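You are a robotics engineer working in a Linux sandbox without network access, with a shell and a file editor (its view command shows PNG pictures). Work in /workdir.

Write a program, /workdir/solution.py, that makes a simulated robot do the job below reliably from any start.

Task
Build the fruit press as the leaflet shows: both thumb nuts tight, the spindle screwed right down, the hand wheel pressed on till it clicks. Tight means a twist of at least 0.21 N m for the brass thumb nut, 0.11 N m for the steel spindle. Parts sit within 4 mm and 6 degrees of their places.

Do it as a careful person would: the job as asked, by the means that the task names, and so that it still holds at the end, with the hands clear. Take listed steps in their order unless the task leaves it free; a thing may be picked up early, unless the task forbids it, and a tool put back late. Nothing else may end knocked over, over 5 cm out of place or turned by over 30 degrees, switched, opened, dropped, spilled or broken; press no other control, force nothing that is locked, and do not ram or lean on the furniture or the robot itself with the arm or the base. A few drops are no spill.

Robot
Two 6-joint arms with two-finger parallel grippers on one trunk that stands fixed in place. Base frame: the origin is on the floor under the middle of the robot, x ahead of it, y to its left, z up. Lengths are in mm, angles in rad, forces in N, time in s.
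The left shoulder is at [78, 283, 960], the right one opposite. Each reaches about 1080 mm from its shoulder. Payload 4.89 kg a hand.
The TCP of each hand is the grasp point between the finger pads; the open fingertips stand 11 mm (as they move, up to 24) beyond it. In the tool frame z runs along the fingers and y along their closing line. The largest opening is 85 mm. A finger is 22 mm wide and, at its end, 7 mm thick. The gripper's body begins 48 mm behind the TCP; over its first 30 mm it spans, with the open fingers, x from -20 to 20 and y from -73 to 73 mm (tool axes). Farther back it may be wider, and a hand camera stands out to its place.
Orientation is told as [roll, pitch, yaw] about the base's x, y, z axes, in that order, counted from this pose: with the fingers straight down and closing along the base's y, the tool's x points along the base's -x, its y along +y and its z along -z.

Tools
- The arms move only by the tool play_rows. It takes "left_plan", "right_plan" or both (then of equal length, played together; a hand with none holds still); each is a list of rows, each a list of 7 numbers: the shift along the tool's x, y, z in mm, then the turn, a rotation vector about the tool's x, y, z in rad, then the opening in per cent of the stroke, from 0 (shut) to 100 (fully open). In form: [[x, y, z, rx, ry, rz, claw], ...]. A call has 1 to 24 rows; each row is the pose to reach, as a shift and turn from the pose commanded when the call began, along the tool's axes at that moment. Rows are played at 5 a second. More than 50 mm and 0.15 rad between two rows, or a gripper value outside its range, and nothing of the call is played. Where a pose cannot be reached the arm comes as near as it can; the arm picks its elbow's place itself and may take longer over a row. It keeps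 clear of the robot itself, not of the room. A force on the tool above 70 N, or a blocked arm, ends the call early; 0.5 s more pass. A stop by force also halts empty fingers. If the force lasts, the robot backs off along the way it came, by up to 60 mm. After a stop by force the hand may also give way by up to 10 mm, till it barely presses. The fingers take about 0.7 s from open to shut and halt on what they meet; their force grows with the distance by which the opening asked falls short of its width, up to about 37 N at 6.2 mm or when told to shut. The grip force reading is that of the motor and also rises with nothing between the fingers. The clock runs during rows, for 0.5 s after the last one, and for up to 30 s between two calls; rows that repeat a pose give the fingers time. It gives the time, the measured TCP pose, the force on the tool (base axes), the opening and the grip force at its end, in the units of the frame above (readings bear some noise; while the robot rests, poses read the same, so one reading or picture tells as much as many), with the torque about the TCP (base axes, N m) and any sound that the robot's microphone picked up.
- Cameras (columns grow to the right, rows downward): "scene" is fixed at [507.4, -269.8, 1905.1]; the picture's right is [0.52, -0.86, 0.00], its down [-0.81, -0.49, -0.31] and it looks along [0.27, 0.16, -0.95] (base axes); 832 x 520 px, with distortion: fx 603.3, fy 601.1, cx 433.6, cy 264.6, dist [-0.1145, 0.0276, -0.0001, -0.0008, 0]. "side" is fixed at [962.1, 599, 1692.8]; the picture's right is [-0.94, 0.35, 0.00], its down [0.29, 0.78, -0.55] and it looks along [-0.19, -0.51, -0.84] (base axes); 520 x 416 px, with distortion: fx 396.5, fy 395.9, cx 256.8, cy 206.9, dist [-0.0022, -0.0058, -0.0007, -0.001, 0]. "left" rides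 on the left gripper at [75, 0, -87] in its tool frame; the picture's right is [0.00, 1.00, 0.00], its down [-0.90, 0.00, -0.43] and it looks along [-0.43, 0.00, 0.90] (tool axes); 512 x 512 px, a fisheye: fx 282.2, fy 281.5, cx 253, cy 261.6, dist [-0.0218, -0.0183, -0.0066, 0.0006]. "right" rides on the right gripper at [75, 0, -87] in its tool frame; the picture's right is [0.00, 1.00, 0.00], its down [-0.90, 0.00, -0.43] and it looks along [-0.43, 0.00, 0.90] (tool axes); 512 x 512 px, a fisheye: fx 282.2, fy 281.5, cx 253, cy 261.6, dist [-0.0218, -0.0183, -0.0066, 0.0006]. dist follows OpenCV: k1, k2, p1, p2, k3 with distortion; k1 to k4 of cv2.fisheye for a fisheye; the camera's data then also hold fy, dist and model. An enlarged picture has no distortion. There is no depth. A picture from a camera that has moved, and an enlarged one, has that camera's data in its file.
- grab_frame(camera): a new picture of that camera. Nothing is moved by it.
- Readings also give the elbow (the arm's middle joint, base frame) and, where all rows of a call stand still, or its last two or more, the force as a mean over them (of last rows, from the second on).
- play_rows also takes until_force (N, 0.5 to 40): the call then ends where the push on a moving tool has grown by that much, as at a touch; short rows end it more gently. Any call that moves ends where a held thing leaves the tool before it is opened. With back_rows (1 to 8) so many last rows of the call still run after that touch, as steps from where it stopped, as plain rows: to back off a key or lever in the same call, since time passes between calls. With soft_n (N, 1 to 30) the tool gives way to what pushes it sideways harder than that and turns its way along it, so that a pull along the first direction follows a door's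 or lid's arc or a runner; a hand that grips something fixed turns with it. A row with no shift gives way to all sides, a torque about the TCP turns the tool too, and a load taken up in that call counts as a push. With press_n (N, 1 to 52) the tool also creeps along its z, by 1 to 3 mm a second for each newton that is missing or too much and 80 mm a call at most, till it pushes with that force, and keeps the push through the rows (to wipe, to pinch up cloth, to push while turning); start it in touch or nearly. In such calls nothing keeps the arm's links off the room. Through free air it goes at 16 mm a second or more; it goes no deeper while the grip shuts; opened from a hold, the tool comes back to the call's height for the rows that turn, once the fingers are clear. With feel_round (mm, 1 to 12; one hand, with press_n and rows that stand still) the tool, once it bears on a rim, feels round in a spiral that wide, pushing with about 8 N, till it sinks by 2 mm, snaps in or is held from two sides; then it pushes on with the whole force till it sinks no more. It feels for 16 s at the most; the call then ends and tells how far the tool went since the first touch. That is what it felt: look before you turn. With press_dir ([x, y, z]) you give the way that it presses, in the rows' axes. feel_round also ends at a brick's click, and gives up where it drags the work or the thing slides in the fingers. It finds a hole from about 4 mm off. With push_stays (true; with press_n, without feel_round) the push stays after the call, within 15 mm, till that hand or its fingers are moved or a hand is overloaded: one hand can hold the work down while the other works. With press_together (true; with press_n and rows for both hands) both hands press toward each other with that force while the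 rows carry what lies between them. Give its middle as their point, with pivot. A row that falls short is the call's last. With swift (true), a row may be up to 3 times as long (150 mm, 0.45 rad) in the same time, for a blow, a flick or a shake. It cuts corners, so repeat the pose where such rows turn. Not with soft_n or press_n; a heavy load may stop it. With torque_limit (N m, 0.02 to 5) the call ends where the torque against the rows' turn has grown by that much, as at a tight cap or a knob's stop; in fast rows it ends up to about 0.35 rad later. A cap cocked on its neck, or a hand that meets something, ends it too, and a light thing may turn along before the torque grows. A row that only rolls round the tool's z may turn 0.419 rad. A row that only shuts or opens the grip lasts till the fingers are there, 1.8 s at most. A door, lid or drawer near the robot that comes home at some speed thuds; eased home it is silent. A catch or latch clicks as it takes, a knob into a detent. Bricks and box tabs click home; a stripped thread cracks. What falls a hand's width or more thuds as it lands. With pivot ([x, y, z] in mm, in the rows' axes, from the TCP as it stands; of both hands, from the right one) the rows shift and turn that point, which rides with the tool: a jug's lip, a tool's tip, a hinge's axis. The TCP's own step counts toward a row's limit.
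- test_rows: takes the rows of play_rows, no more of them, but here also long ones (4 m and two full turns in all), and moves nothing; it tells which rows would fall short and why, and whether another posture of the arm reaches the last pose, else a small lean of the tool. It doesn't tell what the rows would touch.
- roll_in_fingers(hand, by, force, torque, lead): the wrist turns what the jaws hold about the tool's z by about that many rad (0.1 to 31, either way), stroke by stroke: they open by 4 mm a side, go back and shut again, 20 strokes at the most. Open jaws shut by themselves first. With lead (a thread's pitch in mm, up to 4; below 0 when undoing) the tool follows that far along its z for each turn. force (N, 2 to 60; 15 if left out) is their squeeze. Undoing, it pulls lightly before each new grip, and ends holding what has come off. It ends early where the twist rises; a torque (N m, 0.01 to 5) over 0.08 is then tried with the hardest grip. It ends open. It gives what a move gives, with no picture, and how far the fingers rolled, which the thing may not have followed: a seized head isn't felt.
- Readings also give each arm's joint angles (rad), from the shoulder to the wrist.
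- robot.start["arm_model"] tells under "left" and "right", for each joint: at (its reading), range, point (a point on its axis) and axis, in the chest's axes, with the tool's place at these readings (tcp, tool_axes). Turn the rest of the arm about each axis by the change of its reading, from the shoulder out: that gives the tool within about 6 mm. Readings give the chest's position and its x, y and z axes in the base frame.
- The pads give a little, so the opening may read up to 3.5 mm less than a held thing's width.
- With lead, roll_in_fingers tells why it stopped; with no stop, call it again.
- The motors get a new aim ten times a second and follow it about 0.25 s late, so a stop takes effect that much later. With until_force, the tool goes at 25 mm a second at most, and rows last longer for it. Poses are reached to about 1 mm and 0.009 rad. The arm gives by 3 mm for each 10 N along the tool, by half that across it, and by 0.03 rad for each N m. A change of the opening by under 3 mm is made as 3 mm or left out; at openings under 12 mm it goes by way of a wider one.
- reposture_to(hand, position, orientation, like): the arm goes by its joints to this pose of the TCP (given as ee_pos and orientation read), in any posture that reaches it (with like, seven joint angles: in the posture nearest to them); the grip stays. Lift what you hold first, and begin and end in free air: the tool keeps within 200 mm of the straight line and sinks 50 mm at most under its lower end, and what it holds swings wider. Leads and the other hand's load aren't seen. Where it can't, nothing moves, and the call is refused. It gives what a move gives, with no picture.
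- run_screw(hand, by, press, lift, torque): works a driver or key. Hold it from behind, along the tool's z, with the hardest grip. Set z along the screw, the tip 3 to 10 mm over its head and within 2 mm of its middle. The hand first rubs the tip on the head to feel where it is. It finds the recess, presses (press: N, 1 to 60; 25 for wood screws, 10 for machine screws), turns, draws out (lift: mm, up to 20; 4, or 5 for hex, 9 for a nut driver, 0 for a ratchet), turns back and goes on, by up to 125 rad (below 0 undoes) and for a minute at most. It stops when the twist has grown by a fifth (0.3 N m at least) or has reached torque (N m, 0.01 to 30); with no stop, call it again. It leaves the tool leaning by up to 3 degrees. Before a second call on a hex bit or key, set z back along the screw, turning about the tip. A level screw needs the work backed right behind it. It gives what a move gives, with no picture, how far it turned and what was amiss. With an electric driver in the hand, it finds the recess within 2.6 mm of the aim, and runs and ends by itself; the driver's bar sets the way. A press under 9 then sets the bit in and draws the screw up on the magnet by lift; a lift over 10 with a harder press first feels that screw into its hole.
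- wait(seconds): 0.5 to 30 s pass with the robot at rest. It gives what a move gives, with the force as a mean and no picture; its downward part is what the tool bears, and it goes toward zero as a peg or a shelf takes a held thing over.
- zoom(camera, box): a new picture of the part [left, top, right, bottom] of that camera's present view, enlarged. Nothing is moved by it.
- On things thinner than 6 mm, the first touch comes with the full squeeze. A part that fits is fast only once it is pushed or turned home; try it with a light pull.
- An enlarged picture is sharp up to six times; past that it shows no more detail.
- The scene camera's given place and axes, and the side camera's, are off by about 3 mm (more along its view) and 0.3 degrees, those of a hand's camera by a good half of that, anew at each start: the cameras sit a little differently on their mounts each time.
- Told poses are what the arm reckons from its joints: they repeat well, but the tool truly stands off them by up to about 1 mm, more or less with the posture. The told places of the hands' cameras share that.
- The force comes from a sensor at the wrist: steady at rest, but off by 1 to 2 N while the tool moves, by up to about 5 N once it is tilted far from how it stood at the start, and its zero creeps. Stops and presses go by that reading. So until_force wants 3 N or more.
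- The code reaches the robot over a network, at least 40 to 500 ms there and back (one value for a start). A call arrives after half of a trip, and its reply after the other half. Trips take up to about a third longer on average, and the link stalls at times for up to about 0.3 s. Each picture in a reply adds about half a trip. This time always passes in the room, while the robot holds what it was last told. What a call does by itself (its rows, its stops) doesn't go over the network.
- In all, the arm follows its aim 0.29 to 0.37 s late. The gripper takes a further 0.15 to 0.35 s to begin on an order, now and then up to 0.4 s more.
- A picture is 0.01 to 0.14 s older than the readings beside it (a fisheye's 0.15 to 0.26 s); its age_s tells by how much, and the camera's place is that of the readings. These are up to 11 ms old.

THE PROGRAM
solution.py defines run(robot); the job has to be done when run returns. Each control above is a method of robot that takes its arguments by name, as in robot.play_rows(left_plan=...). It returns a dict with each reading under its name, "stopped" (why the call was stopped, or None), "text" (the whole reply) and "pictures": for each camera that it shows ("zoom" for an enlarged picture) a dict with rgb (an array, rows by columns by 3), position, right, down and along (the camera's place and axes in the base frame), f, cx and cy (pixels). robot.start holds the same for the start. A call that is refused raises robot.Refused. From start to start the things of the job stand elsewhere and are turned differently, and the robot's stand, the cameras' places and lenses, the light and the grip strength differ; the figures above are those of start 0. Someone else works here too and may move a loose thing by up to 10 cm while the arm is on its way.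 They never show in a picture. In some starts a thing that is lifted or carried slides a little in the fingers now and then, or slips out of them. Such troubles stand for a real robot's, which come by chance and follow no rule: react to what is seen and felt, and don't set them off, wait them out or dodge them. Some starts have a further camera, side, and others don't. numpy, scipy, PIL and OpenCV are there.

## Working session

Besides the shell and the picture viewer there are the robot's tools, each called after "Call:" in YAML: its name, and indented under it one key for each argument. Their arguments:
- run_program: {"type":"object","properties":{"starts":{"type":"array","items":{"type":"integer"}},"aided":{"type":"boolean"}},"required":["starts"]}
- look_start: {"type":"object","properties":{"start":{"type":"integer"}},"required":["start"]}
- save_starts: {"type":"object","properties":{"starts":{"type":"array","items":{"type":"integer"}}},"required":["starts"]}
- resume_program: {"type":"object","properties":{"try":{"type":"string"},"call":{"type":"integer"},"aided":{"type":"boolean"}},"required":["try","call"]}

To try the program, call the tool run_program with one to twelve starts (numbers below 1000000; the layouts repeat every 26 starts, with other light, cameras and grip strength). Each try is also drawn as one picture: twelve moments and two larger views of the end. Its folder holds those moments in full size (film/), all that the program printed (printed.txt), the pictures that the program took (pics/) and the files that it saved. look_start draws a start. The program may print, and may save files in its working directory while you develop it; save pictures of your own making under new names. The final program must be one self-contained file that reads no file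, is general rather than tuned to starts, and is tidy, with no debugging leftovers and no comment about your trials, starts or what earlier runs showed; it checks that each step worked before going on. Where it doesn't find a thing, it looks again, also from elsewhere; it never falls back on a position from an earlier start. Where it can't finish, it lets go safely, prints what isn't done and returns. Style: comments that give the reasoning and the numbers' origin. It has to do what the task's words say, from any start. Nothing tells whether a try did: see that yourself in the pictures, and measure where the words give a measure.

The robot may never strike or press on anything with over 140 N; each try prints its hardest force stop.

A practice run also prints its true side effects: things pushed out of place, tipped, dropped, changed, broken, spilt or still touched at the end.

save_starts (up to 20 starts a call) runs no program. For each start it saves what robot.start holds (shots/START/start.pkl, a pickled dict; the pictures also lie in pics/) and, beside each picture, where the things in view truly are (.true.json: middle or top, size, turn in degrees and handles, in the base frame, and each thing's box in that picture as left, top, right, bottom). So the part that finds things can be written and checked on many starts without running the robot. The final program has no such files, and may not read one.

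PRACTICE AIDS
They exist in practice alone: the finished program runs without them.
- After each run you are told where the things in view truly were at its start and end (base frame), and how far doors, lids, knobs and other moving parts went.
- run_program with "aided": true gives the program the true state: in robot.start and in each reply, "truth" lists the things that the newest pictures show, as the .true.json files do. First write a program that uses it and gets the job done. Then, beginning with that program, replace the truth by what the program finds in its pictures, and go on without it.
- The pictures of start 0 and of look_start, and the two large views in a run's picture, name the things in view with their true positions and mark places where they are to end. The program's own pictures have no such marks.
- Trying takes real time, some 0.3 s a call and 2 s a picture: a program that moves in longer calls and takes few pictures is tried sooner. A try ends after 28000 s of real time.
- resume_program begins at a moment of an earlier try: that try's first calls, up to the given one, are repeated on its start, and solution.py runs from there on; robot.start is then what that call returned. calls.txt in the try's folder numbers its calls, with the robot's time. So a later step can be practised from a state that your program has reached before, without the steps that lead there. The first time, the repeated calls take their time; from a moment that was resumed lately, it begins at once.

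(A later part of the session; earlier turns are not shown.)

```bash
cd /workdir && cat src/70_hands.py
```

```text
# ---------------------------------------------------------------- taking and placing

SURE = 0.38         # the share of its edges that a thing shows at the least from close by
# Where a part that lands on a rim is tried next: the mouths take it from about 1.3 mm off.
PECKS = [radius * heading(angle) for radius, count in ((1.4, 6), (2.8, 8), (4.4, 4))
         for angle in np.arange(count) * 2 * np.pi / count]
WIDE = ("pan", "ring", "hoop", "bar", "wheel", "rack")     # their size in a picture tells their distance


def lean_of(T, goal):
    return np.arccos(np.clip(T[:3, 2] @ goal[:3, 2], -1, 1))


def reach_spare(arm, point, along=-Z):
    """The arm's spare length with the fingers at a point, pointing that way."""
    facing = unit((point - arm.base) * [1, 1, 0])
    side = unit(np.cross(facing, along))
    T = pose(point)
    T[:3, :3] = np.c_[np.cross(side, along), side, along]
    return arm.spare(T)


class Hands:
    """Both arms at work on the bench, one at a time."""

    def __init__(self, robot):
        self.robot = robot
        self.arms = [Arm(robot, side) for side in ("left", "right")]
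        self.bench = Bench()

    def travel(self, arm, goal):
        """Goes to a goal, the other arm out of the way. It comes down feeling, for things may have been moved."""
        for other in self.arms:
            if other is not arm and apart(other.aim, other.parking) > 5 and goal is not arm.parking:
                self.travel(other, other.parking)
        route = plan_route(self.bench, arm, arm.aim, goal, max(arm.gap, arm.opening), arm.held, arm.hold)
        if route is None:
            raise Trouble(f"the {arm.side} arm has no clear way")
        if len(route) > 1 and route[-2][2, 3] > goal[2, 3] + 15:
            arm.free_move(*route[:-1])
            arm.free_move(goal, mm=12, until_force=15)
        else:
            arm.free_move(*route)

    # -- looking

    def picture(self, arm, thing, margin, centre=Z, within=np.inf):
        """The hand's picture of a thing, or of its edges within a distance of a centre, and what may hide it."""
        others = self.bench.shapes(thing, near=thing.middle)
        eye = carry(arm.aim, arm.mount[:3, 3])
        points = in_sight(thing.shape, thing.T, eye, others + [(gripper_shape(arm.gap), arm.aim)])[0]
        points = points[length(points - centre) < within]
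        return arm.look([points if len(points) > 11 else carry(thing.T, thing.shape.hull)], margin), others

    def sight(self, arm, thing, spans, centre=None, within=np.inf, level=False):
        """A thing's pose as the hand's camera sees it now; spans are along and about the base's axes.

        With level, the thing's known height sets the arm's right: it is told up to 2 mm off, and a
        slanting look turns that into an error to the side.
        """
        centre = thing.middle if centre is None else centre
        view, others = self.picture(arm, thing, 3 + max(spans), centre, within)
        T, quality = fit(view, thing.shape, thing.T, spans, pose(centre), others)
        if thing.kind == "stave" and thing.holder:      # it may lean in its slot
            leaning = [T @ pose(-lean * 45 * Y, -lean * X) for lean in (-0.08, -0.04, 0.04, 0.08)]
            T, quality = refit(view, thing.shape, T, [1, 1.5, 0, 0.015, 0, 0.01], T, others, leaning)
        if level:
            freed, better = fit(view, thing.shape, T, [3, 3, 3, 0, 0, min(spans[5], 0.02)], pose(centre), others)
            if better > max(0.55, quality - 0.02):
                T, quality = freed, better
        keep(thing.kind, view, thing.shape, T, others, quality, thing.T)
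        if quality < SURE:
            thing.astray = True
            raise Trouble(f"the {thing.kind} does not show where it should be")
        if level:
            arm.level(T[2, 3] - thing.T[2, 3])
            T[2, 3] = thing.T[2, 3]
        return T

    def sight_load(self, arm):
        """Measures how the load sits in the fingers; it may have slid or turned between the pads."""
        thing, level = arm.held, unit(arm.aim[:3, 0] * [1, 1, 0])
        thing.T = arm.aim @ arm.hold
        view, others = self.picture(arm, thing, 9)
        slides = [(-drop * Z, turn) for drop in range(-6, 19, 3) for turn in (-0.05, 0, 0.05)]
        slides += [(0 * Z, turn) for turn in np.arange(-0.24, 0.25, 0.04)] + [(by * level, 0) for by in (-3.5, 3.5)]
        rivals = [shifted(arm.aim @ pose(turn=turn * Y) @ arm.hold, shift) for shift, turn in slides]
        # A turn is doubted: a slight one can lay two edges of a face that is seen edge-on onto one clear line.
        T, quality = refit(view, thing.shape, thing.T, [1.5, 1, 1.5, 0.015, 0.02, 0.02], arm.aim, others, rivals, 0.07)
        keep(thing.kind, view, thing.shape, T, others, quality, arm.aim @ arm.hold)
        if quality > SEEN:
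            hold = inverse(arm.aim) @ T
            arm.slid += length((inverse(hold) - inverse(arm.hold))[:3, 3])
            thing.T, arm.hold = T, hold

    def hover(self, thing, distance):
        """Brings the nearer hand over a thing, at least that far off, to look at it; gives its arm."""
        arm = max(self.arms, key=lambda arm: reach_spare(arm, thing.middle))
        facing = np.arctan2(*(thing.middle - arm.base)[1::-1])
        lean = np.clip((40 - reach_spare(arm, thing.middle + distance * Z)) / 400, 0, 0.6)
        arm.opening = FULL_GAP
        for extra in range(0, 200, 20):
            tool = arm.within_reach(back(pose(thing.middle) @ tool_axes(facing, lean), distance + extra))
            if min(self.bench.clearance(arm, tool, FULL_GAP)) > 12:
                break
        self.travel(arm, tool)
        return arm

    def inspect(self, thing):
        """Finds a lying part afresh from above: from afar, or from along it, its direction is easily mistaken."""
        if tilt_of(thing.T) > 1:
            arm, middle = self.hover(thing, 120), thing.middle[:2]
            view = arm.look([carry(thing.T, thing.shape.hull)], 35)
            view = view.without(self.bench.shapes(thing) + view.blockers)
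            T, quality = search(view, thing.shape, RESTS[thing.kind], middle - 40, middle + 40, cell=1.0)
            keep(thing.kind, view, thing.shape, thing.T if T is None else T, [], quality, thing.T)
            thing.astray = quality < FOUND
            if thing.astray:
                raise Trouble(f"the {thing.kind} does not lie where it seemed to")
            thing.T = T

    def confirm(self, arm, thing, goal, holder):
        """Checks in a picture that a thing sits at its goal, within the task's 4 mm and 6 degrees."""
        thing.T = goal
        view, others = self.picture(arm, thing, 10)
        turn = 0.03 if thing.shape.period else 0
        # A stave has 5 degrees of play in its slot, but its foot cannot go anywhere.
        snug = [1.5, 1.5, 1.5, 0.09 if thing.kind == "stave" else 0.02, 0.02, turn]
        rival = fit(view, thing.shape, goal, [4, 4, 13, 0, 0, 3 * turn], goal, others)[0]
        T, quality = refit(view, thing.shape, goal, snug, goal, others, [rival])
        keep(thing.kind, view, thing.shape, T, others, quality, goal)
        thing.holder, thing.astray = holder, quality < SEEN
        if thing.astray:
            raise Trouble(f"the {thing.kind} does not show in its place")
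        off = length((T - goal)[:3, 3])
        if off > 4 or length(turn_of(inverse(goal) @ T)) > 0.105:
            thing.T, thing.holder = T, None
            raise Trouble(f"the {thing.kind} sits {off:.1f} mm off its place")
        if thing.kind == "stave":
            thing.T = T

    # -- taking

    def approach(self, arm, thing, grip):
        """Brings the open fingers round a thing, measuring it on the way."""
        arm.width, arm.opening = grip.width, grip.width + SLACK
        tool = thing.T @ grip.pose
        self.travel(arm, arm.farthest(tool, -tool[:3, 2], LOOK_FROM))
        turn = 0.15 if thing.shape.period or tilt_of(thing.T) > 1 else 0
        on_table = abs(thing.T[2, 3] - TABLE_Z) < 0.1
        thing.T = self.sight(arm, thing, [14, 14, 0, 0, 0, turn], level=on_table and thing.kind in WIDE)
        if arm.spare(thing.T @ grip.pose) < 1:
            raise Trouble(f"the {thing.kind} is not within this reach after all")
        thing.astray = True             # until the fingers are safely round it
        arm.free_move(back(thing.T @ grip.pose, LEAVE_BY), mm=10, until_force=8)
        arm.free_move(thing.T @ grip.pose, mm=6, until_force=6)

    def take(self, plan):
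        arm, thing, grip = plan.arm, plan.thing, plan.grip
        thing.T = plan.start
        self.bench.tried[thing, arm, grip] += 1
        self.approach(arm, thing, grip)
        arm.set_gap(0, 2)
        note("gripped", arm.gap, arm.force)
        if not arm.grips:
            raise Trouble(f"the fingers shut to {arm.gap:.0f} mm on the {thing.kind}")
        arm.held, arm.hold, arm.slid = thing, inverse(grip.pose), 0.0
        thing.trip = [(thing.T, thing.holder), (plan.goal, None)]
        rise, thing.holder, thing.astray = lift_of(thing), None, False
        arm.free_move(shifted(arm.aim, rise * Z), mm=6)

    # -- placing

    def bring(self, arm, goal, joint):
        """Holds the load over its goal; gives the goal as measured on the joint's gauge from there.

        The same camera sees the load and the gauge, so its own error and the arm's drop out.
        """
        gauge = joint.gauge
        self.travel(arm, shifted(goal, joint.rise * Z) @ inverse(arm.hold) @ pose(joint.aside * Y))
        if not arm.grips:
            raise Trouble(f"the {arm.held.kind} slipped out of the fingers")
        self.sight_load(arm)
        if gauge is None:
            return goal
        span = 8 if gauge.kind == "pan" or gauge.fitted else 18     # a rack or block has been seen only from afar
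        turn = span / 133 if gauge.shape.period and joint.within > 60 else 0
        T = self.sight(arm, gauge, [span, span, 0, 0, 0, turn], goal[:3, 3], joint.within, gauge.kind in ("ring", "rack"))
        change, whole = T @ inverse(gauge.T), gauge.holder or gauge
        self.bench.put(whole, change @ whole.T)
        return change @ goal

    def lower(self, arm, goal, height):
        """Lowers the load from a height over its goal till it bears; gives by how much it stopped short."""
        tool = goal @ inverse(arm.hold)
        arm.free_move(shifted(tool, height * Z), mm=10, until_force=8)
        arm.move(shifted(tool, -1.5 * Z), mm=2.5, until_force=8)
        short = arm.measured[2, 3] - tool[2, 3]
        note("lowered", arm.reply["stopped"], short, arm.force, arm.gap)
        if not arm.grips:
            raise Trouble(f"the {arm.held.kind} slipped out of the fingers")
        return short

    def insert(self, arm, goal, joint):
        """Sets the load into its goal. If it lands on a rim, measures again and then tries round about."""
        # A slide along the line of sight hardly shows. On its rim a ring stops 6 mm short, a stave over 9.
        home = {"ring": 3.0, "stave": 6.0}.get(arm.held.kind, 4.0)
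        for offsets in ([0 * Z], [0 * Z] + PECKS):
            goal = self.bring(arm, goal, joint)
            height = joint.rise - 6
            for offset in offsets:
                short = self.lower(arm, shifted(goal, goal[:3, :3] @ offset), height)
                if short < home:
                    arm.free_move(arm.measured)     # takes the strain off, which would flick a light part
                    return goal
                height = short + 3
                arm.free_move(shifted(arm.aim, 3 * Z), mm=3)
            arm.free_move(shifted(goal, joint.rise * Z) @ inverse(arm.hold), mm=8)
            if arm.slid > 6:        # what hangs by the fingertips would be knocked out of them
                break
        raise Trouble(f"the {arm.held.kind} stops {short:.0f} mm short of its place")

    def let_go(self, arm):
        """Opens the fingers and draws them back. A load is astray until it has been seen again."""
        if arm.held:
            thing, arm.held = arm.held, None
            thing.T, thing.holder = (arm.measured @ arm.hold, None) if arm.grips else thing.trip[0]
            thing.astray = True
        arm.set_gap(arm.width + SLACK, 2)
        arm.free_move(arm.farthest(arm.aim, -arm.aim[:3, 2], LOOK_FROM), mm=12)

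    def straighten(self, stave, goal):
        """Stands a stave upright that leans in its slot: shut fingertips bear on its top and draw it over."""
        best = 40.0, None
        for facing, lean, arm in itertools.product(np.arange(4) * np.pi / 4, LEANS[:5], self.arms):
            tip = pose((-9 * np.sign(lean), 0, -fingertip(0)))          # leaning, the tips touch with an edge
            touch = types.SimpleNamespace(pose=pose(STAVE_H * Z) @ tool_axes(facing, lean) @ tip, width=0)
            cost, end = best_station(self.bench, arm, stave, goal, touch, 12, best[0] - abs(lean))
            if end is not None:
                best = cost + abs(lean), (arm, end @ touch.pose)
        if best[1] is None:
            return
        arm, tool = best[1]
        arm.opening = 0
        self.travel(arm, arm.farthest(tool, -tool[:3, 2], LOOK_FROM))
        self.confirm(arm, stave, goal, stave.holder)
        over = carry(goal, STAVE_H * Z) - carry(stave.T, STAVE_H * Z) + (stave.T - goal)[:3, 3]
        tool = shifted(tool, carry(stave.T, STAVE_H * Z) - carry(goal, STAVE_H * Z))
        arm.free_move(shifted(tool, 8 * Z), mm=10)
        arm.move(shifted(tool, -3 * Z), mm=1, until_force=3)
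        note("touch", arm.reply["stopped"], arm.measured[2, 3] - tool[2, 3], arm.force, over)
        bearing = shifted(arm.aim, -1.2 * Z)        # the arm gives by that much at 4 N
        arm.move(bearing, shifted(bearing, over * [1, 1, 0]), mm=1)
        note("drawn", arm.force)
        arm.free_move(shifted(arm.aim, 6 * Z), mm=1.5)
        arm.free_move(arm.farthest(arm.aim, -arm.aim[:3, 2], LOOK_FROM), mm=12)
        self.confirm(arm, stave, goal, stave.holder)

    # -- fastening

    def screw(self, arm, thing, grip, joint, seat):
        """Turns a part, which stands on its thread, until it is down on its seat and takes the torque."""
        arm.held, thing.astray, tool = None, False, thing.T @ grip.pose
        if lean_of(arm.aim, tool) > 0.02 or length((arm.aim - tool)[:3, 3]) > 1.5:
            arm.set_gap(arm.width + SLACK, 2)       # it has slid: the tool must turn about the part's own axis
            arm.free_move(tool, mm=2)
        for _ in range(8):
            # 19 rad is what a call gets through in its minute.
            reply = self.robot.roll_in_fingers(hand=arm.side, by=19, torque=joint.torque, lead=joint.lead)
            arm.heard(reply)
            arm.opening, before = arm.gap, thing.T[2, 3]
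            thing.T[2, 3] = max(seat, before - joint.lead * reply["fingers rolled"] / (2 * np.pi))
            # The tool follows the lead only in part, so it is set on the part afresh each time.
            arm.free_move(shifted(thing.T @ grip.pose, 4 * Z))
            thing.T = self.sight(arm, thing, [1.5, 1.5, 6, 0, 0, 0])
            note("screwed", reply["stopped"], reply["fingers rolled"], thing.T[2, 3] - seat, before - thing.T[2, 3])
            if "torque asked" in (reply["stopped"] or "") and thing.T[2, 3] < seat + 1.8:
                return
            arm.free_move(thing.T @ grip.pose, mm=4)
        raise Trouble(f"the {thing.kind} did not come tight")

    def press(self, arm):
        """Pushes the load on till it clicks; push fits need up to 30 N."""
        for force in (36, 48):
            arm.play([arm.aim] * 14, press_n=force)
            note("pressed", arm.measured @ arm.hold, arm.force, arm.reply.get("heard"))
            if any(sound in str(arm.reply.get("heard")) for sound in ("snap", "click")):
                return
        raise Trouble(f"the {arm.held.kind} did not click home")
```

```bash
cd /workdir && cat src/80_job.py; cat dev/dbg.py; cat dev/ed.py
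```

```text
# ---------------------------------------------------------------- the job

@dataclasses.dataclass
class Joint:
    """How a part goes into its place."""
    kind: str
    place: np.ndarray       # its pose in the pan's frame; for a threaded part where the thread takes
    rise: float             # it is measured from this far above, where it is still 12 mm or more clear
    gauge: Thing = None     # the thing that it is measured against
    within: float = 130.0   # and how much of that, round the place
    aside: float = 0.0      # the look is taken from this far to the side, where the part hides the gauge
    run: float = 0.0        # how far it goes on down when it is screwed or pressed
    lead: float = 0.0       # a thread's pitch
    torque: float = 0.0     # and its twist: a third over the task's, well short of the pads' slipping at 0.45 N m
    along: tuple = ()       # the ways that the fingers may point, in the pan's frame, if they are not free
    part: Thing = None
    troubles: int = 0

    @property
    def done(self):
        return self.part is not None and self.part.fitted


def leaflet_steps(bench):
    """The leaflet's steps 2 to 10. The staves go in round the side away from the spout first."""
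    pan, ring, hoop, bar = (bench.one(kind) for kind in ("pan", "ring", "hoop", "bar"))
    slot = pose((SLOT_R, 0, FLOOR + SLOT_FLOOR), Z * np.pi / 2)
    staves = [Joint("stave", upright(0, 0, 0, k * np.pi / 4) @ slot, 28, ring) for k in range(8)]
    staves[4].along = unit(0.6 * Y - Z), unit(-0.8 * Y - Z)     # between a post and a neighbour the hand leans aside
    bar_top, spindle_seat = SHOULDER + BAR_H, SHOULDER + BUSH_H - COLLAR_LOW
    return [
        Joint("ring", pose(FLOOR * Z), 25, pan),
        *staves,
        Joint("hoop", pose((FLOOR + SLOT_FLOOR + STAVE_H + HOOP_ROOF - HOOP_H) * Z), 30, ring),
        Joint("plate", pose(BOSS * Z), 110, hoop),
        Joint("bar", pose(SHOULDER * Z), 50, pan, aside=26),
        *(Joint("nut", pose((x, 0, bar_top + 8)), 40, pan, 45, run=8, lead=1.5, torque=0.28, along=(-Z,))
          for x in (POST_X, -POST_X)),
        Joint("spindle", pose((spindle_seat + 12) * Z), 50, bar, 55, run=12, lead=3.0, torque=0.16, along=(-Z,)),
        Joint("wheel", pose((spindle_seat + COLLAR_TOP + 1.5) * Z), 36, bar, run=1.5, along=(-Z,)),
    ]


STAY = (0 * Z, 0 * Z)       # the way of a pan that is left where it is


def pan_room(points, T, way):
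    """The level room between each point and a pan at T, its spout included, along a way of shifts."""
    rooms = []
    for (start, end), (centre, radius) in itertools.product(zip(way, way[1:]), ((0 * Z, 104), (-115 * Y, 18))):
        arms, leg = (points - carry(T, centre) - start)[:, :2], (end - start)[:2]
        share = np.clip(arms @ leg / max(leg @ leg, 1e-9), 0, 1)
        rooms.append(length(arms - share[:, None] * leg) - radius)
    return np.min(rooms, 0)


class Job(Hands):
    def __init__(self, robot):
        super().__init__(robot)
        self.steps = []
        self.scene_error = None     # of the scene camera's places, as a hand's camera tells

    @property
    def pending(self):
        return [joint for joint in self.steps if not joint.done]

    def build(self):
        for arm in self.arms:
            arm.free_move(arm.parking)
            if not arm.calibrate():
                print(f"The {arm.side} camera could not be checked on its fingers; its told place is used.")
        self.bench.survey(self.overviews())
        self.steps = leaflet_steps(self.bench)
        self.work()

    def work(self):
        """Does the first step that is not done. After any trouble it clears its hands and takes stock."""
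        troubled = False
        while self.pending:
            try:
                if troubled:
                    self.stand_clear()
                    self.bench.resurvey(self.overviews())
                if self.pending[0].kind == "ring":
                    self.ready_pan()
                self.fit(self.pending[0])
                troubled = False
                save_bench(self)
            except (Trouble, self.robot.Refused) as trouble:
                note("TROUBLE", trouble)
                troubled, joint = True, (self.pending or self.steps)[0]
                joint.troubles += 1
                if joint.troubles > 7:
                    raise
                print(f"Taking stock: {trouble}.")

    def overviews(self):
        """Views of the table, each taken only when the earlier ones did not show everything."""
        view = enlarged(self.robot, "scene")
        if self.scene_error is not None:
            view.camera = shifted(view.camera, self.scene_error)
        yield view
        if "side" in self.robot.start["pictures"]:
            yield enlarged(self.robot, "side")
        if self.bench.table is not None:
            front = self.bench.table[:3, 3] - TABLE_HALF[0] * X
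            for arm, out in itertools.product(self.arms, (150, 450)):
                below = front + arm.sign * out * Y
                self.travel(arm, arm.within_reach(pose(below + 360 * Z - 20 * X) @ tool_axes(0)))
                corners = np.c_[rectangle(110, 110), np.zeros(4)]
                yield arm.look([below + 220 * X + corner + corners for corner in corners], 20)

    def stand_clear(self):
        """Puts down what a hand still holds, and parks both."""
        for arm in self.arms:
            if arm.held and arm.grips:
                self.put_aside(arm)
            elif arm.held or min(self.bench.clearance(arm, arm.aim, arm.gap)) < 8:
                self.let_go(arm)
        for arm in self.arms:
            self.travel(arm, arm.parking)

    def withdraw(self):
        """Ends with empty hands, clear of everything. If there is no better way, a load goes straight down."""
        for attempt in range(4):
            try:
                for arm in self.arms:
                    if attempt > 1 and arm.held:
                        arm.move(shifted(arm.aim, (TABLE_Z + 10 - arm.aim[2, 3]) * Z), mm=5, until_force=6)
                        self.let_go(arm)
                return self.stand_clear()
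            except (Trouble, self.robot.Refused) as trouble:
                print(f"The hands are not yet clear: {trouble}.")

    # -- step 1: the pan, within both arms' reach

    def sight_pan(self):
        """Measures the pan from over its posts; gives the arm that looked."""
        pan = self.bench.one("pan")
        arm = self.hover(pan, 170)
        T = self.sight(arm, pan, [18, 18, 0, 0, 0, 0.12], level=True)
        if self.scene_error is None:        # the scene camera errs alike on all things
            self.scene_error = (T - pan.T)[:3, 3]
            for thing in self.bench.things:
                thing.T = shifted(thing.T, self.scene_error)
            self.bench.table = shifted(self.bench.table, self.scene_error)
        self.bench.put(pan, T)
        return arm

    def strain(self, T):
        """How hard it is to reach all places on a pan at T. Where it may, a hand leans to reach farther."""
        total = 0.0
        for joint in self.pending:
            top = carry(T @ joint.place, (SHAPES[joint.kind].bounds[1][2] + 15) * Z)
            costs = []
            for arm in self.arms:
                fetch = max(reach_spare(arm, thing.middle) for thing in self.bench.loose(joint.kind))
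                if not joint.along:
                    spare = reach_spare(arm, top + 30 * Z)
                    costs.append((max(0, 20 - spare) / 70) ** 2 + min(3, (max(0, 20 - fetch) / 70) ** 2))
                for along in joint.along:
                    spare = reach_spare(arm, top + (50 if joint.run else 10) * Z, T[:3, :3] @ along)
                    costs.append(min(4 * np.exp(-spare / 12), 30 - spare / 10) + 4 * (fetch < 15))
            total += min(costs)
        return total

    def plan_pull(self):
        """The best way for the pan, of one or two straight pulls; None if it is best left where it is.

        Gives the way's shifts and, for its first pull, the parts in the way and the arm and pose that hook it.
        """
        bench, pan = self.bench, self.bench.one("pan")
        others = [thing for thing in bench.things if thing is not pan]
        outlines = [cv2.convexHull(np.float32(carry(thing.T, thing.shape.skin)[:, :2]))[:, 0] for thing in others]
        outlines = [np.linspace(outline, np.roll(outline, 1, 0), 7).reshape(-1, 2) for outline in outlines]
        points, starts = np.pad(np.vstack(outlines), ((0, 0), (0, 1))), np.cumsum([0, *map(len, outlines[:-1])])
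        fixed = np.array([thing.kind not in PINCHES or thing.holder is not None for thing in others])
        needs = np.minimum(12, np.minimum.reduceat(pan_room(points, pan.T, STAY), starts) - 1)

        def rate(way):
            """A way's cost and what is in it. Racks, block and leaflet have to stay where they are."""
            rooms = np.minimum.reduceat(pan_room(points, pan.T, way), starts)
            blocks = rooms < needs
            cost = 3 * blocks.sum() + 4 * np.exp(-rooms[~blocks] / 10).sum() + NO_WAY * (blocks & fixed).any()
            return cost + (length(np.diff(way, axis=0)) / 100 + 1.5).sum(), list(itertools.compress(others, blocks))

        limit = self.strain(pan.T) + rate(STAY)[0] - 2
        shifts = [np.array([x, y, 0.0]) for x in range(-390, 31, 15) for y in range(-300, 301, 15)]
        shifts = [s for s in shifts if length(s) > 25 and bench.on_table(pan.T[:3, 3] + s, 108) and rate([s, s])[0] < limit]
        ends = sorted((self.strain(shifted(pan.T, shift)), k) for k, shift in enumerate(shifts))
        ways = [(strain, [0 * Z, shifts[k]]) for strain, k in ends]
        ways += [(strain, [0 * Z, via, shifts[k]]) for strain, k in ends[:40:4] for via in shifts[::2]]
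        for cost, way in sorted(((strain + rate(way)[0], way) for strain, way in ways), key=lambda pair: pair[0]):
            if cost >= limit:
                break
            hooks = (self.plan_hook(start, end, rate(way)[1]) for start, end in zip(way, way[1:]))
            first = next(hooks)
            if first and all(hooks):
                return way, rate(way[:2])[1], *first
        return None

    def plan_hook(self, start, end, but):
        """An arm and a pose, in the pan's frame, with the open fingers inside the rim that leads."""
        bench, pan, shift = self.bench, self.bench.one("pan"), end - start
        for lean, sense, arm in itertools.product(np.radians([0, 10, 20, 30]), (1, -1), self.arms):
            facing = np.arctan2(*(-sense * shift)[1::-1])       # the camera may be on either side
            # The tips stand 62 mm from the middle, 14 short of the rim, their lowest corner on the floor.
            tips = carry(pan.T, (FLOOR + 11 * np.sin(lean)) * Z) + 62 * unit(shift)
            hook = back(pose(tips) @ tool_axes(facing, sense * lean), fingertip(FULL_GAP))
            down = [shifted(hook, up * Z) for up in (3.5, 20, 40, 60)]
            along = [shifted(hook, start + share * shift + up * Z) for share in np.linspace(0, 1, 8) for up in (0, 60)]
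            others = [thing for thing in bench.things if thing is not pan]
            if (all(arm.spare(T) > 10 for T in along)
                    and all(min(bench.clearance(arm, T, FULL_GAP, others)) > 3 for T in down)
                    and all(min(bench.clearance(arm, T, FULL_GAP, [pan, *but])) > 8 for T in along)):
                return arm, inverse(pan.T) @ hook
        return None

    def ready_pan(self):
        """Pulls the pan nearer if need be. At 35 N it is too heavy for one hand's pinch, but it slides at 20 N."""
        pan = self.bench.one("pan")
        self.sight_pan()
        for _ in range(7):
            pull = self.plan_pull()
            note("PULL", self.strain(pan.T), pull and (np.array(pull[0])[1:, :2].tolist(), [thing.kind for thing in pull[1]], pull[2].side, int(np.degrees(np.pi - tilt_of(pull[3])))))
            if pull is None:
                return
            way, blocking, arm, hook = pull
            for thing in blocking:
                self.inspect(thing)
                self.move_aside(thing, way)
            shift = way[1]
            arm.opening = FULL_GAP
            self.travel(arm, shifted(pan.T @ hook, 60 * Z))
            pan.T = self.sight(arm, pan, [8, 8, 0, 0, 0, 0.06])
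            hook = pan.T @ hook
            arm.free_move(shifted(hook, 20 * Z), mm=12)
            arm.move(shifted(hook, 0.5 * Z), mm=3, until_force=5)
            start = arm.measured
            if start[2, 3] > hook[2, 3] + 4:
                raise Trouble("the fingers did not get down into the pan")
            # The fingers go 14 mm to meet the rim, and the arm gives by 6 more.
            stopped = arm.move(shifted(start, shift + 20 * unit(shift)), mm=6, until_force=40)
            note("pulled", stopped, arm.measured[:3, 3] - start[:3, 3], arm.force)
            arm.free_move(shifted(arm.aim, -20 * unit(shift)), mm=4)
            pan.T = shifted(pan.T, (arm.aim - start)[:3, 3] * [1, 1, 0])
            arm.free_move(shifted(arm.aim, 60 * Z), mm=10)
            self.sight_pan()

    # -- stopovers

    def shelves(self, thing, arms, way=STAY):
        """Places to put a thing down, best first, each with what it would stand in.

        Places on the table are within the arms' reach, and clear of the pan and of its way.
        """
        bench = self.bench
        yield from bench.holes(thing)
        rests = [upright(0, 0, 0, yaw) for yaw in ((0, np.pi / 2) if thing.shape.period == np.pi else (0,))]
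        if thing.kind == "spindle":     # it cannot stand on its tip; with its pin toward the robot it is easily stood up
            rests = [upright(0, 0, 0, np.pi) @ RESTS["spindle"][0]]
        clutter = KDTree(np.vstack([carry(T, shape.skin)[:, :2] for shape, T in bench.shapes(thing)]))
        places = []
        for x, y, rest in itertools.product(np.arange(-330, 100, 20), np.arange(-580, 581, 20), rests):
            trial = Thing(thing.kind, bench.table @ pose((x, y, 0)) @ rest)
            outline = carry(trial.T, thing.shape.skin[::7])
            if bench.on_table(outline, 15):
                room = clutter.query(outline[:, :2], distance_upper_bound=60)[0].min()
                if room > 15 and pan_room(outline, bench.one("pan").T, way).min() > 30:
                    spare = min(reach_spare(arm, trial.middle + 60 * Z) for arm in arms)
                    places.append((min(room, 45) + min(spare, 40) - apart(trial.T, thing.T) / 20, trial.T))
        for _, T in sorted(places, key=lambda place: -place[0])[:60:4]:
            yield T, None

    def set_down(self, arm, goal, holder):
        thing = arm.held
        goal = self.insert(arm, goal, Joint(thing.kind, goal, depth_in(holder) + 16, holder))
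        self.let_go(arm)
        if tilt_of(goal) > 1:       # it may roll
            self.inspect(thing)
        else:
            self.confirm(arm, thing, goal, holder)

    def move_aside(self, thing, way=STAY, arms=None):
        """Moves a part out of the pan's way, or to where it can be taken the way it has to be."""
        arms = arms or [max(self.arms, key=lambda arm: reach_spare(arm, thing.middle))]
        for goal, holder in self.shelves(thing, arms, way):
            plan = plan_transfer(self.bench, self.arms, [thing], goal, depth_in(holder) + 16)
            if plan:
                note("PLAN aside", thing.kind, plan.arm.side, plan.grip.lean, plan.grip.width, plan.goal)
                self.take(plan)
                return self.set_down(plan.arm, plan.goal, holder)
        thing.astray = True
        raise Trouble(f"no hand can get at the {thing.kind}")

    def put_aside(self, arm):
        """Puts down a load that did not go in, to take it afresh: on a free place, or where it came from."""
        thing = arm.held
        grip = types.SimpleNamespace(pose=inverse(arm.hold), width=arm.width)
        for goal, holder in self.shelves(thing, [arm]):
            rise = depth_in(holder) + 16
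            goal = best_station(self.bench, arm, thing, goal, grip, rise, 40.0)[1]
            if goal is not None and plan_route(self.bench, arm, arm.aim, shifted(goal, rise * Z) @ grip.pose,
                                               arm.gap, thing, arm.hold):
                return self.set_down(arm, goal, holder)
        start, holder = thing.trip[0]
        self.set_down(arm, start, holder)

    # -- steps 2 to 10

    def plan(self, joint, things):
        """How one of the things gets to the joint, if need be after a stopover."""
        for _ in range(4):
            goal = self.bench.one("pan").T @ joint.place
            plan = plan_transfer(self.bench, self.arms, things, goal, joint.rise, square=joint.run > 0)
            if plan:
                note("PLAN", joint.kind, plan.arm.side, plan.grip.lean, plan.grip.width)
                return plan
            self.move_aside(things[0], arms=self.arms)
        raise Trouble(f"no hand can bring the {joint.kind} to its place")

    def fit(self, joint):
        pan = self.bench.one("pan")
        if joint.kind == "hoop":
            self.check_staves()
        # Lying staves go first, while there is room for a low hand; then far ones, for a leaning hand wants
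        # room on the near side. A part that a broken-off attempt has left in the joint leaves no choice.
        things = sorted(self.bench.loose(joint.kind), key=lambda thing: (tilt_of(thing.T) < 1, -thing.T[0, 3]))
        self.inspect(things[0])
        begun = [thing for thing in things if length((thing.T - pan.T @ joint.place)[:3, 3]) < 16]
        plan = self.plan(joint, begun or things)
        arm, thing, on_pan = plan.arm, plan.thing, inverse(pan.T) @ plan.goal
        if begun and joint.lead:        # it is on its thread, and must not be pulled
            goal, thing.T = plan.goal, plan.start
            self.approach(arm, thing, plan.grip)
        else:
            self.take(plan)
            goal = self.insert(arm, pan.T @ on_pan, joint)
            thing.T = upright(*(arm.measured @ arm.hold)[:3, 3], yaw_of(goal))
        goal, joint.part = shifted(goal, -joint.run * Z), thing
        if joint.lead:
            self.screw(arm, thing, plan.grip, joint, goal[2, 3])
        elif joint.run:
            self.press(arm)
        if joint.run:                   # the twist and the height, or the click, have shown that it is home
            thing.T, thing.holder, arm.held = goal, pan, None
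        self.let_go(arm)
        if not joint.run:
            self.confirm(arm, thing, goal, pan)
            self.true_up(joint)

    def true_up(self, joint):
        """A stave that leans by under 3 degrees rights itself; one past that stays so, and would miss the hoop."""
        goal = self.bench.one("pan").T @ joint.place
        for tries_left in (2, 1, 0):
            if lean_of(joint.part.T, goal) < 0.035:
                return
            note("STRAIGHTEN", lean_of(joint.part.T, goal))
            if tries_left:
                self.straighten(joint.part, goal)
        joint.part.holder = None        # so that it is taken out and set in afresh
        raise Trouble("a stave stays leaning in its slot")

    def check_staves(self):
        """Sees to it that all staves stand free and upright for the hoop."""
        pan, hoop = self.bench.one("pan"), self.bench.one("hoop")
        if apart(hoop.T, pan.T) < 100:      # it did not go down on them
            self.move_aside(hoop)
        arm = self.sight_pan()
        staves = [joint for joint in self.steps if joint.kind == "stave"]
        for joint in staves:
            self.confirm(arm, joint.part, pan.T @ joint.place, pan)
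        for joint in staves:
            self.true_up(joint)


def run(robot):
    robot = spy(robot)
    job = Job(robot)
    try:
        job.build()
    except Exception as trouble:        # whatever it is, the hands must still let go and get clear
        note(__import__("traceback").format_exc())
        left = ", ".join(joint.kind for joint in job.pending) or "all parts"
        print(f"Not finished: {trouble}. Still to fit: {left}.")
    job.withdraw()
import pickle as _pickle
_ROBOT=[None]; _N=[0]
def _fmt(x):
    if isinstance(x,np.ndarray) and x.shape==(4,4): return str(np.r_[x[:3,3],np.degrees(turn_of(x))].round(1).tolist())
    if isinstance(x,np.ndarray): return str(x.round(2).tolist())
    if isinstance(x,float): return '%.2f'%x
    return str(x)
def note(*a):
    with open('log.txt','a') as f: print('#%d'%_CALLS[0],*[_fmt(x) for x in a],file=f)
_CALLS=[0]
def keep(kind,view,shape,T,others,quality,was):
    _N[0]+=1
    if view.tool is None: note('scene',kind,quality,T); return
    d=inverse(was)@T
    note('see',_N[0],kind,quality,T,'d',np.r_[T[:3,3]-was[:3,3],np.degrees(turn_of(T@inverse(was)))].round(1),_true(kind,T))
    im=np.uint8(np.clip(view.rgb[:,:,::-1],0,255)).copy()
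    for u in view.project(view.visible(shape,T,others)[0]):
        cv2.circle(im,tuple(np.int32(u*16)),13,(255,0,255),-1,cv2.LINE_AA,4)
    cv2.putText(im,'%d %s %.2f'%(_N[0],kind,quality),(4,22),0,0.8,(0,0,0),4); cv2.putText(im,'%d %s %.2f'%(_N[0],kind,quality),(4,22),0,0.8,(255,255,255),2)
    cv2.imwrite('v%03d.jpg'%_N[0],im)
    _pickle.dump(dict(kind=kind,rgb=np.uint8(np.clip(view.rgb,0,255)),camera=view.camera,f=view.f,centre=view.centre,tool=view.tool,
        gap=[k for k,g in GRIPPERS.items() if view.blockers and g is view.blockers[0][0]],T=T,was=was,
        others=[([k for k in SHAPES if SHAPES[k] is s][0],t) for s,t in others]),open('v%03d.pkl'%_N[0],'wb'))
class _Spy:
    def __init__(self,robot): self._r=robot; self.start=robot.start; self.Refused=robot.Refused
    def __getattr__(self,name):
        f=getattr(self._r,name)
        def call(**k):
            _CALLS[0]+=1
            r=f(**k)
            if name=='zoom': _TRUTH[0]=r.get('truth')
            if r.get('stopped') and 'as much as was asked' not in r['stopped'] or name=='roll_in_fingers' or any(w in r['text'].lower() for w in ('sound','click','thud','crack','heard')):
                with open('texts.txt','a') as g: print('#%d'%_CALLS[0],name,{a:b for a,b in k.items() if 'plan' not in a},' | '.join(l for l in r['text'].split('\n') if not l.startswith(('left','right','chest'))),file=g)
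            return r
        return call
def spy(robot): return _Spy(robot)
def save_bench(job):
    b=job.bench
    _pickle.dump(dict(table=b.table,things=[(t.kind,t.T,b.things.index(t.holder) if t.holder else None,t.astray) for t in b.things],
        mounts=[a.mount for a in job.arms],sags=[a.sag for a in job.arms],aims=[a.aim for a in job.arms],
        parts=[b.things.index(j.part) if j.part else None for j in job.steps],err=job.scene_error,n=_N[0]),open('bench%d.pkl'%_CALLS[0],'wb'))
def load_bench(job,d):
    b=job.bench; b.table=d['table']
    for k,T,h,r in d['things']: b.add(k,T).astray=r
    for t,w in zip(b.things,d['things']): t.holder=None if w[2] is None else b.things[w[2]]
    for a,m,g in zip(job.arms,d['mounts'],d['sags']): a.mount=m; a.sag=g; a.aim=a.measured; a.adrift=True
    job.steps=leaflet_steps(b); job.scene_error=d['err']; _N[0]=d['n']
    for j,k in zip(job.steps,d['parts']): j.part=None if k is None else b.things[k]
_TRUTH=[None]
_NAMES=dict(pan='pan',ring='ring',stave='stave',hoop='hoop',plate='plate',bar='bar',nut='nut',spindle='spindle')
def _true(kind,T):
    c=carry(T,np.mean(SHAPES[kind].bounds,0))
    L=[t for t in _TRUTH[0] or [] if kind in _NAMES and t['name'].split()[-1]==kind]
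    if not L: return ''
    t=min(L,key=lambda t:length(t['centre']-c)); e=(c-t['centre']).round().astype(int)
    return ('ERR%s'%e.tolist() if np.abs(e).max()>2 else '')+(' TILT%d'%t['tilt'] if t['tilt']>1 else '')
def sub(p,*pairs):
    p='/workdir/src/'+p; s=open(p).read()
    for a,b in pairs:
        assert s.count(a)==1,(p,a,s.count(a))
        s=s.replace(a,b)
    open(p,'w').write(s)
def between(p,a,b,new):
    p='/workdir/src/'+p; s=open(p).read(); i=s.index(a); j=s.index(b,i) if b else len(s)
    open(p,'w').write(s[:i]+new+s[j:])
```

```bash
cd /workdir && cat dev/t41.py dev/dr.py dev/x6.py dev/x5.py dev/res.py dev/lg.sh; ls dev runs
```

```text
exec(open('/workdir/dev/dr.py').read())
sh=SHAPES['stave']
def propped(lean,base,axis=X,half=4):
    return pose((base+STAVE_H/2*np.cos(lean)+half*np.sin(lean))*Z,lean*axis)@pose(-STAVE_H/2*Z)
RS=[propped(np.radians(l),b) for l,b in ((90,0),(72,0),(72,20),(50,10),(0,0))]+[propped(np.pi/2,0,Y,15)]
def free(view,T,others):
    for k in (1,0.5,0.3):
        mid=carry(T,STAVE_H/2*Z); F=view.camera.copy(); F[:3,3]=mid
        z=unit(mid-view.eye); x=unit(np.cross(F[:3,1],z)); F[:3,:3]=np.c_[x,np.cross(z,x),z]
        T,q=fit(view,sh,T,k*np.array([3,3,14,0.2,0.2,0.08]),F,others)
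    return T,q
def fallen(b,view,gone,low,high):
    others=b.shapes(*gone)
    view=view.without(view.blockers+b.shapes(*gone,*b.all('rack'),b.one('pan'),*[s for s in b.all('stave')])+[(SHAPES['table'],b.table)])
    bare=view.without([(s.shape,s.T) for s in b.all('stave') if s not in gone])
    def rated(T,q):
        near=[o for o in others if apart(o[1],T)<260]
        P=carry(T,sh.skin); room=min([P[:,2].min()-TABLE_Z]+[s.distance(carry(inverse(at),P),9) for s,at in near])
        shown=len(bare.visible(sh,T,near)[0])/max(1,len(sh.outline(carry(inverse(T),view.eye))[0]))
        return T,q*min(1,shown+0.4)-0.04*max(0,abs(room)-2)
    R=[]
    for k,rest in enumerate(RS):
        for T in spot(bare,sh,rest,low,high,count=4):
            R.append((*rated(*fit(bare,sh,T,[6,6,0,0,0,0.15],pose(carry(T,47.5*Z)),others)),k))
    for rack in b.all('rack'):
        for y,lean in itertools.product((-63,-21,21,63),(-0.36,-0.18,0,0.18,0.36)):
            T=rack.T@pose((0,y,RACK_H+4*abs(lean)),lean*X)
            if (T[:2,3]>low-40).all() and (T[:2,3]<high+40).all():
                R.append((*rated(*fit(bare,sh,T,[16,21,0,0.09,0,0.2],others=others)),'p'))
    R.sort(key=lambda r:-r[1])
    for T,q,k in R[:8]:
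        T,q=rated(*free(bare,T,others)); R.append((T,q-0.05,'f%s'%k))
    R.sort(key=lambda r:-r[1])
    return R
ims=[]
mode=sys.argv[1]
for f in sorted(glob.glob('/workdir/runs/026*/%s*.pkl'%mode)):
    v,b,d=loadv(f)
    true=[np.array(eval(l[l.index('['):l.index(']')+1])) for l in open(f.rsplit('/',1)[0]+'/log.txt') if 'TRUE oak' in l]
    true=[u for u in true if abs(u[2]-795)>3]
    if mode=='close':
        if 'stave' not in d['target']['name']: continue
        cs=[np.array(d['target']['centre'])]
    else: cs=true
    alltrue=[np.array(eval(l[l.index('['):l.index(']')+1])) for l in open(f.rsplit('/',1)[0]+'/log.txt') if 'TRUE oak' in l]
    gone=[s for s in b.all('stave') if s.astray and min(length(s.middle-u) for u in alltrue)>9]
    b.things=[t for t in b.things if not t.astray or t.kind=='stave' or mode=='scene']
    for c in cs:
        t0=time.time(); mid=c[:2]+[7,-5]
        if mode=='close': low,high=mid-40,mid+40
        else: low,high=b.table[:2,3]-TABLE_HALF+12,b.table[:2,3]+TABLE_HALF-12; low[1]=-100
        R=fallen(b,v,gone,low,high)
        print(f.split('/')[3][-3:],c,' | '.join('%s q%.2f %s t%.0f'%(k,q,(carry(T,47.5*Z)-c).round(0),np.degrees(np.arccos(abs(T[2,2])))) for T,q,k in R[:4]),'%.0fs'%(time.time()-t0),flush=True)
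        gone=gone[1:] and gone; b.add('stave',R[0][0])
exec(open('/workdir/dev/lib.py').read())
def loadv(f):
    d=pickle.load(open(f,'rb')); v=View(d['rgb'],d['camera'],d['f'],d['centre'],np.float32(d['known'])); v.tool=d['tool']
    if v.tool is not None: v.blockers=[(gripper_shape(FULL_GAP),v.tool)]
    b=Bench(); b.table=d['table']
    for k,T,h,r in d['things']: b.add(k,T).astray=r
    for t,w in zip(b.things,d['things']): t.holder=None if w[2] is None else b.things[w[2]]
    return v,b,d
# dev only: drop parts on purpose and record how they come to rest
def run(robot):
    import json
    robot=spy(robot); job=Job(robot); b=job.bench
    rng=np.random.default_rng(int(abs(robot.start['right_ee_pos'][0]*1000+robot.start['left_ee_pos'][1]*77)))
    for arm in job.arms: arm.free_move(arm.parking); arm.calibrate()
    b.survey(job.overviews()); job.steps=leaflet_steps(b); job.sight_pan(); pan=b.one('pan')
    plain=Arm.rows
    def rows(self,poses):
        R=plain(self,poses); k=getattr(self,'drop',None)
        if k is not None:
            for r in R[k:]: r[6]=(self.width+8)/0.85
        return R
    Arm.rows=rows
    def dump(name,view,extra):
        _pickle.dump(dict(rgb=np.uint8(np.clip(view.rgb,0,255)),known=np.uint8(view.known),camera=view.camera,f=view.f,centre=view.centre,tool=view.tool,
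            things=[(t.kind,t.T,b.things.index(t.holder) if t.holder else None,t.astray) for t in b.things],table=b.table,truth=_TRUTH[0],**extra),open(name+'.pkl','wb'))
    staves=sorted(b.all('stave'),key=lambda t:-t.T[0,3]); S=[staves[k] for k in (rng.integers(0,2),rng.integers(2,4),rng.integers(4,6),rng.integers(6,8))]
    todo=S+b.all('nut')+[b.one(k) for k in ('plate','wheel','hoop','ring','bar','spindle')]
    dropped=[]
    for th in todo:
        try:
            if tilt_of(th.T)>1: continue
            goal=upright(pan.T[0,3]-20,pan.T[1,3],960)
            plan=plan_transfer(b,job.arms,[th],goal,10)
            if not plan: note('noplan',th.kind); continue
            job.take(plan); arm=plan.arm
            route=plan_route(b,arm,arm.aim,plan.goal@plan.grip.pose,arm.gap,th,arm.hold)
            k=int(rng.integers(0,6)); poses=[arm.aim]
            for g in route: poses+=arm.between(poses[-1],g)+[g]*2
            poses=poses[1:k+5]; arm.drop=k; arm.play(poses); arm.drop=None
            arm.held=None; arm.opening=arm.width+8; th.T,th.holder=th.trip[0]; th.astray=True; dropped.append(th); note('dropped',th.kind,k,th.T)
            arm.free_move(arm.aim)
        except (Trouble,robot.Refused) as e:
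            note('TROUBLE',th.kind,e)
            for arm in job.arms:
                arm.drop=None
                if arm.held or min(b.clearance(arm,arm.aim,arm.gap))<8: job.let_go(arm)
    job.stand_clear()
    dump('scene',next(job.overviews()),{})
    truth={}
    for cam in ('scene','side'):
        if cam in robot.start['pictures']:
            for t in robot.grab_frame(camera=cam)['truth']: truth[tuple(t['centre'])]=t
    for n,t in enumerate(truth.values()):
        note('TRUE',t['name'],t['centre'],t.get('tilt'))
        kind=t['name'].split()[-1]
        if kind in SHAPES and t.get('tilt',0)>8:
            try:
                ghost=Thing(kind,pose(np.array(t['centre'])-np.mean(SHAPES[kind].bounds,0)))
                arm=job.hover(ghost,120)
                dump('close%d'%n,arm.look([ghost.middle+40*np.array(list(itertools.product((-1,1),(-1,1),(-.5,.5))))],35),dict(target=t))
            except (Trouble,robot.Refused) as e: note('TROUBLE',e)
def run(robot):
    job=resumed(robot,20,36,241,299)
    hoop=job.bench.one('hoop'); hoop.T=pose((770.6,-2.3,868),np.radians([-1.1,0.8,47.3]))
    job.steps=job.steps[:10]
    job.straighten=lambda *a:None
    job.stand_clear()
    job.work(); job.withdraw()
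def resumed(robot,run,s,bench,call):
    st=_pickle.load(open(f'/workdir/shots/{s}/start.pkl','rb'))
    robot=spy(robot); _CALLS[0]=call
    robot.start={**robot.start,'arm_model':st['arm_model'],'pictures':st['pictures']}
    job=Job(robot); load_bench(job,_pickle.load(open(f'/workdir/runs/{run:03d}_start{s}/bench{bench}.pkl','rb')))
    return job
#!/bin/bash
# lg.sh run start [sed range]
f=/workdir/runs/$(printf %03d $1)_start$2/log.txt
grep -v ' find ' $f | sed -e 's/stopped in row \([0-9]*\) ([a-z]* hand): the force on the tool changed.*tool got/TOUCH/' -e 's/the twist at the wrist rose to the torque asked for/TIGHT/' -e 's/, /,/g' -e 's/-0\.0\b/0/g' -e 's/\.0\b//g' | sed -n "${3:-1,\$}p"
dev:
build.py
collect.py
dbg.py
dr.py
ed.py
fit0.py
geo.py
lg.sh
lib.py
mont.py
res.py
slides.py
sp.py
surveyonly.py
t1.py
t10.py
t11.py
t12.py
t13.py
t14.py
t15.py
t16.py
t17.py
t18.py
t19.py
t2.py
t20.py
t21.py
t22.py
t23.py
t24.py
t25.py
t26.py
t27.py
t3.py
t30.py
t31.py
t32.py
t33.py
t34.py
t35.py
t36.py
t37.py
t38.py
t39.py
t4.py
t40.py
t41.py
t5.py
t6.py
t7.py
t8.py
t9.py
vm.py
x0.py
x1.py
x2.py
x3.py
x4.py
x5.py
x6.py

runs:
002_start0
003_start0
004_start0
005_start0
006_start0
007_start0
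008_start14
008_start15
008_start3
008_start5
008_start7
008_start9
009_start0
009_start1
009_start10
009_start11
009_start12
009_start13
009_start16
009_start17
009_start2
009_start4
009_start6
009_start8
010_start3
011_start0
012_start0
013_start0
014_start0
015_start0
016_start1
016_start2
016_start3
016_start4
017_start2
018_start15
018_start2
019_start31
019_start32
019_start33
019_start34
019_start35
019_start40
019_start42
019_start45
020_start26
020_start27
020_start29
020_start30
020_start36
020_start37
020_start38
020_start39
020_start43
020_start44
020_start61
020_start66
022_start36
023_start36
024_start54
024_start57
024_start58
024_start59
024_start60
024_start62
024_start64
024_start65
024_start67
024_start68
024_start70
024_start71
025_start58
025_start60
025_start67
025_start71
025_start81
025_start84
025_start85
025_start86
025_start87
025_start92
025_start93
025_start97
026_start104
026_start105
026_start106
026_start107
026_start108
026_start109
026_start110
026_start111
026_start114
026_start115
026_start116
026_start117
```

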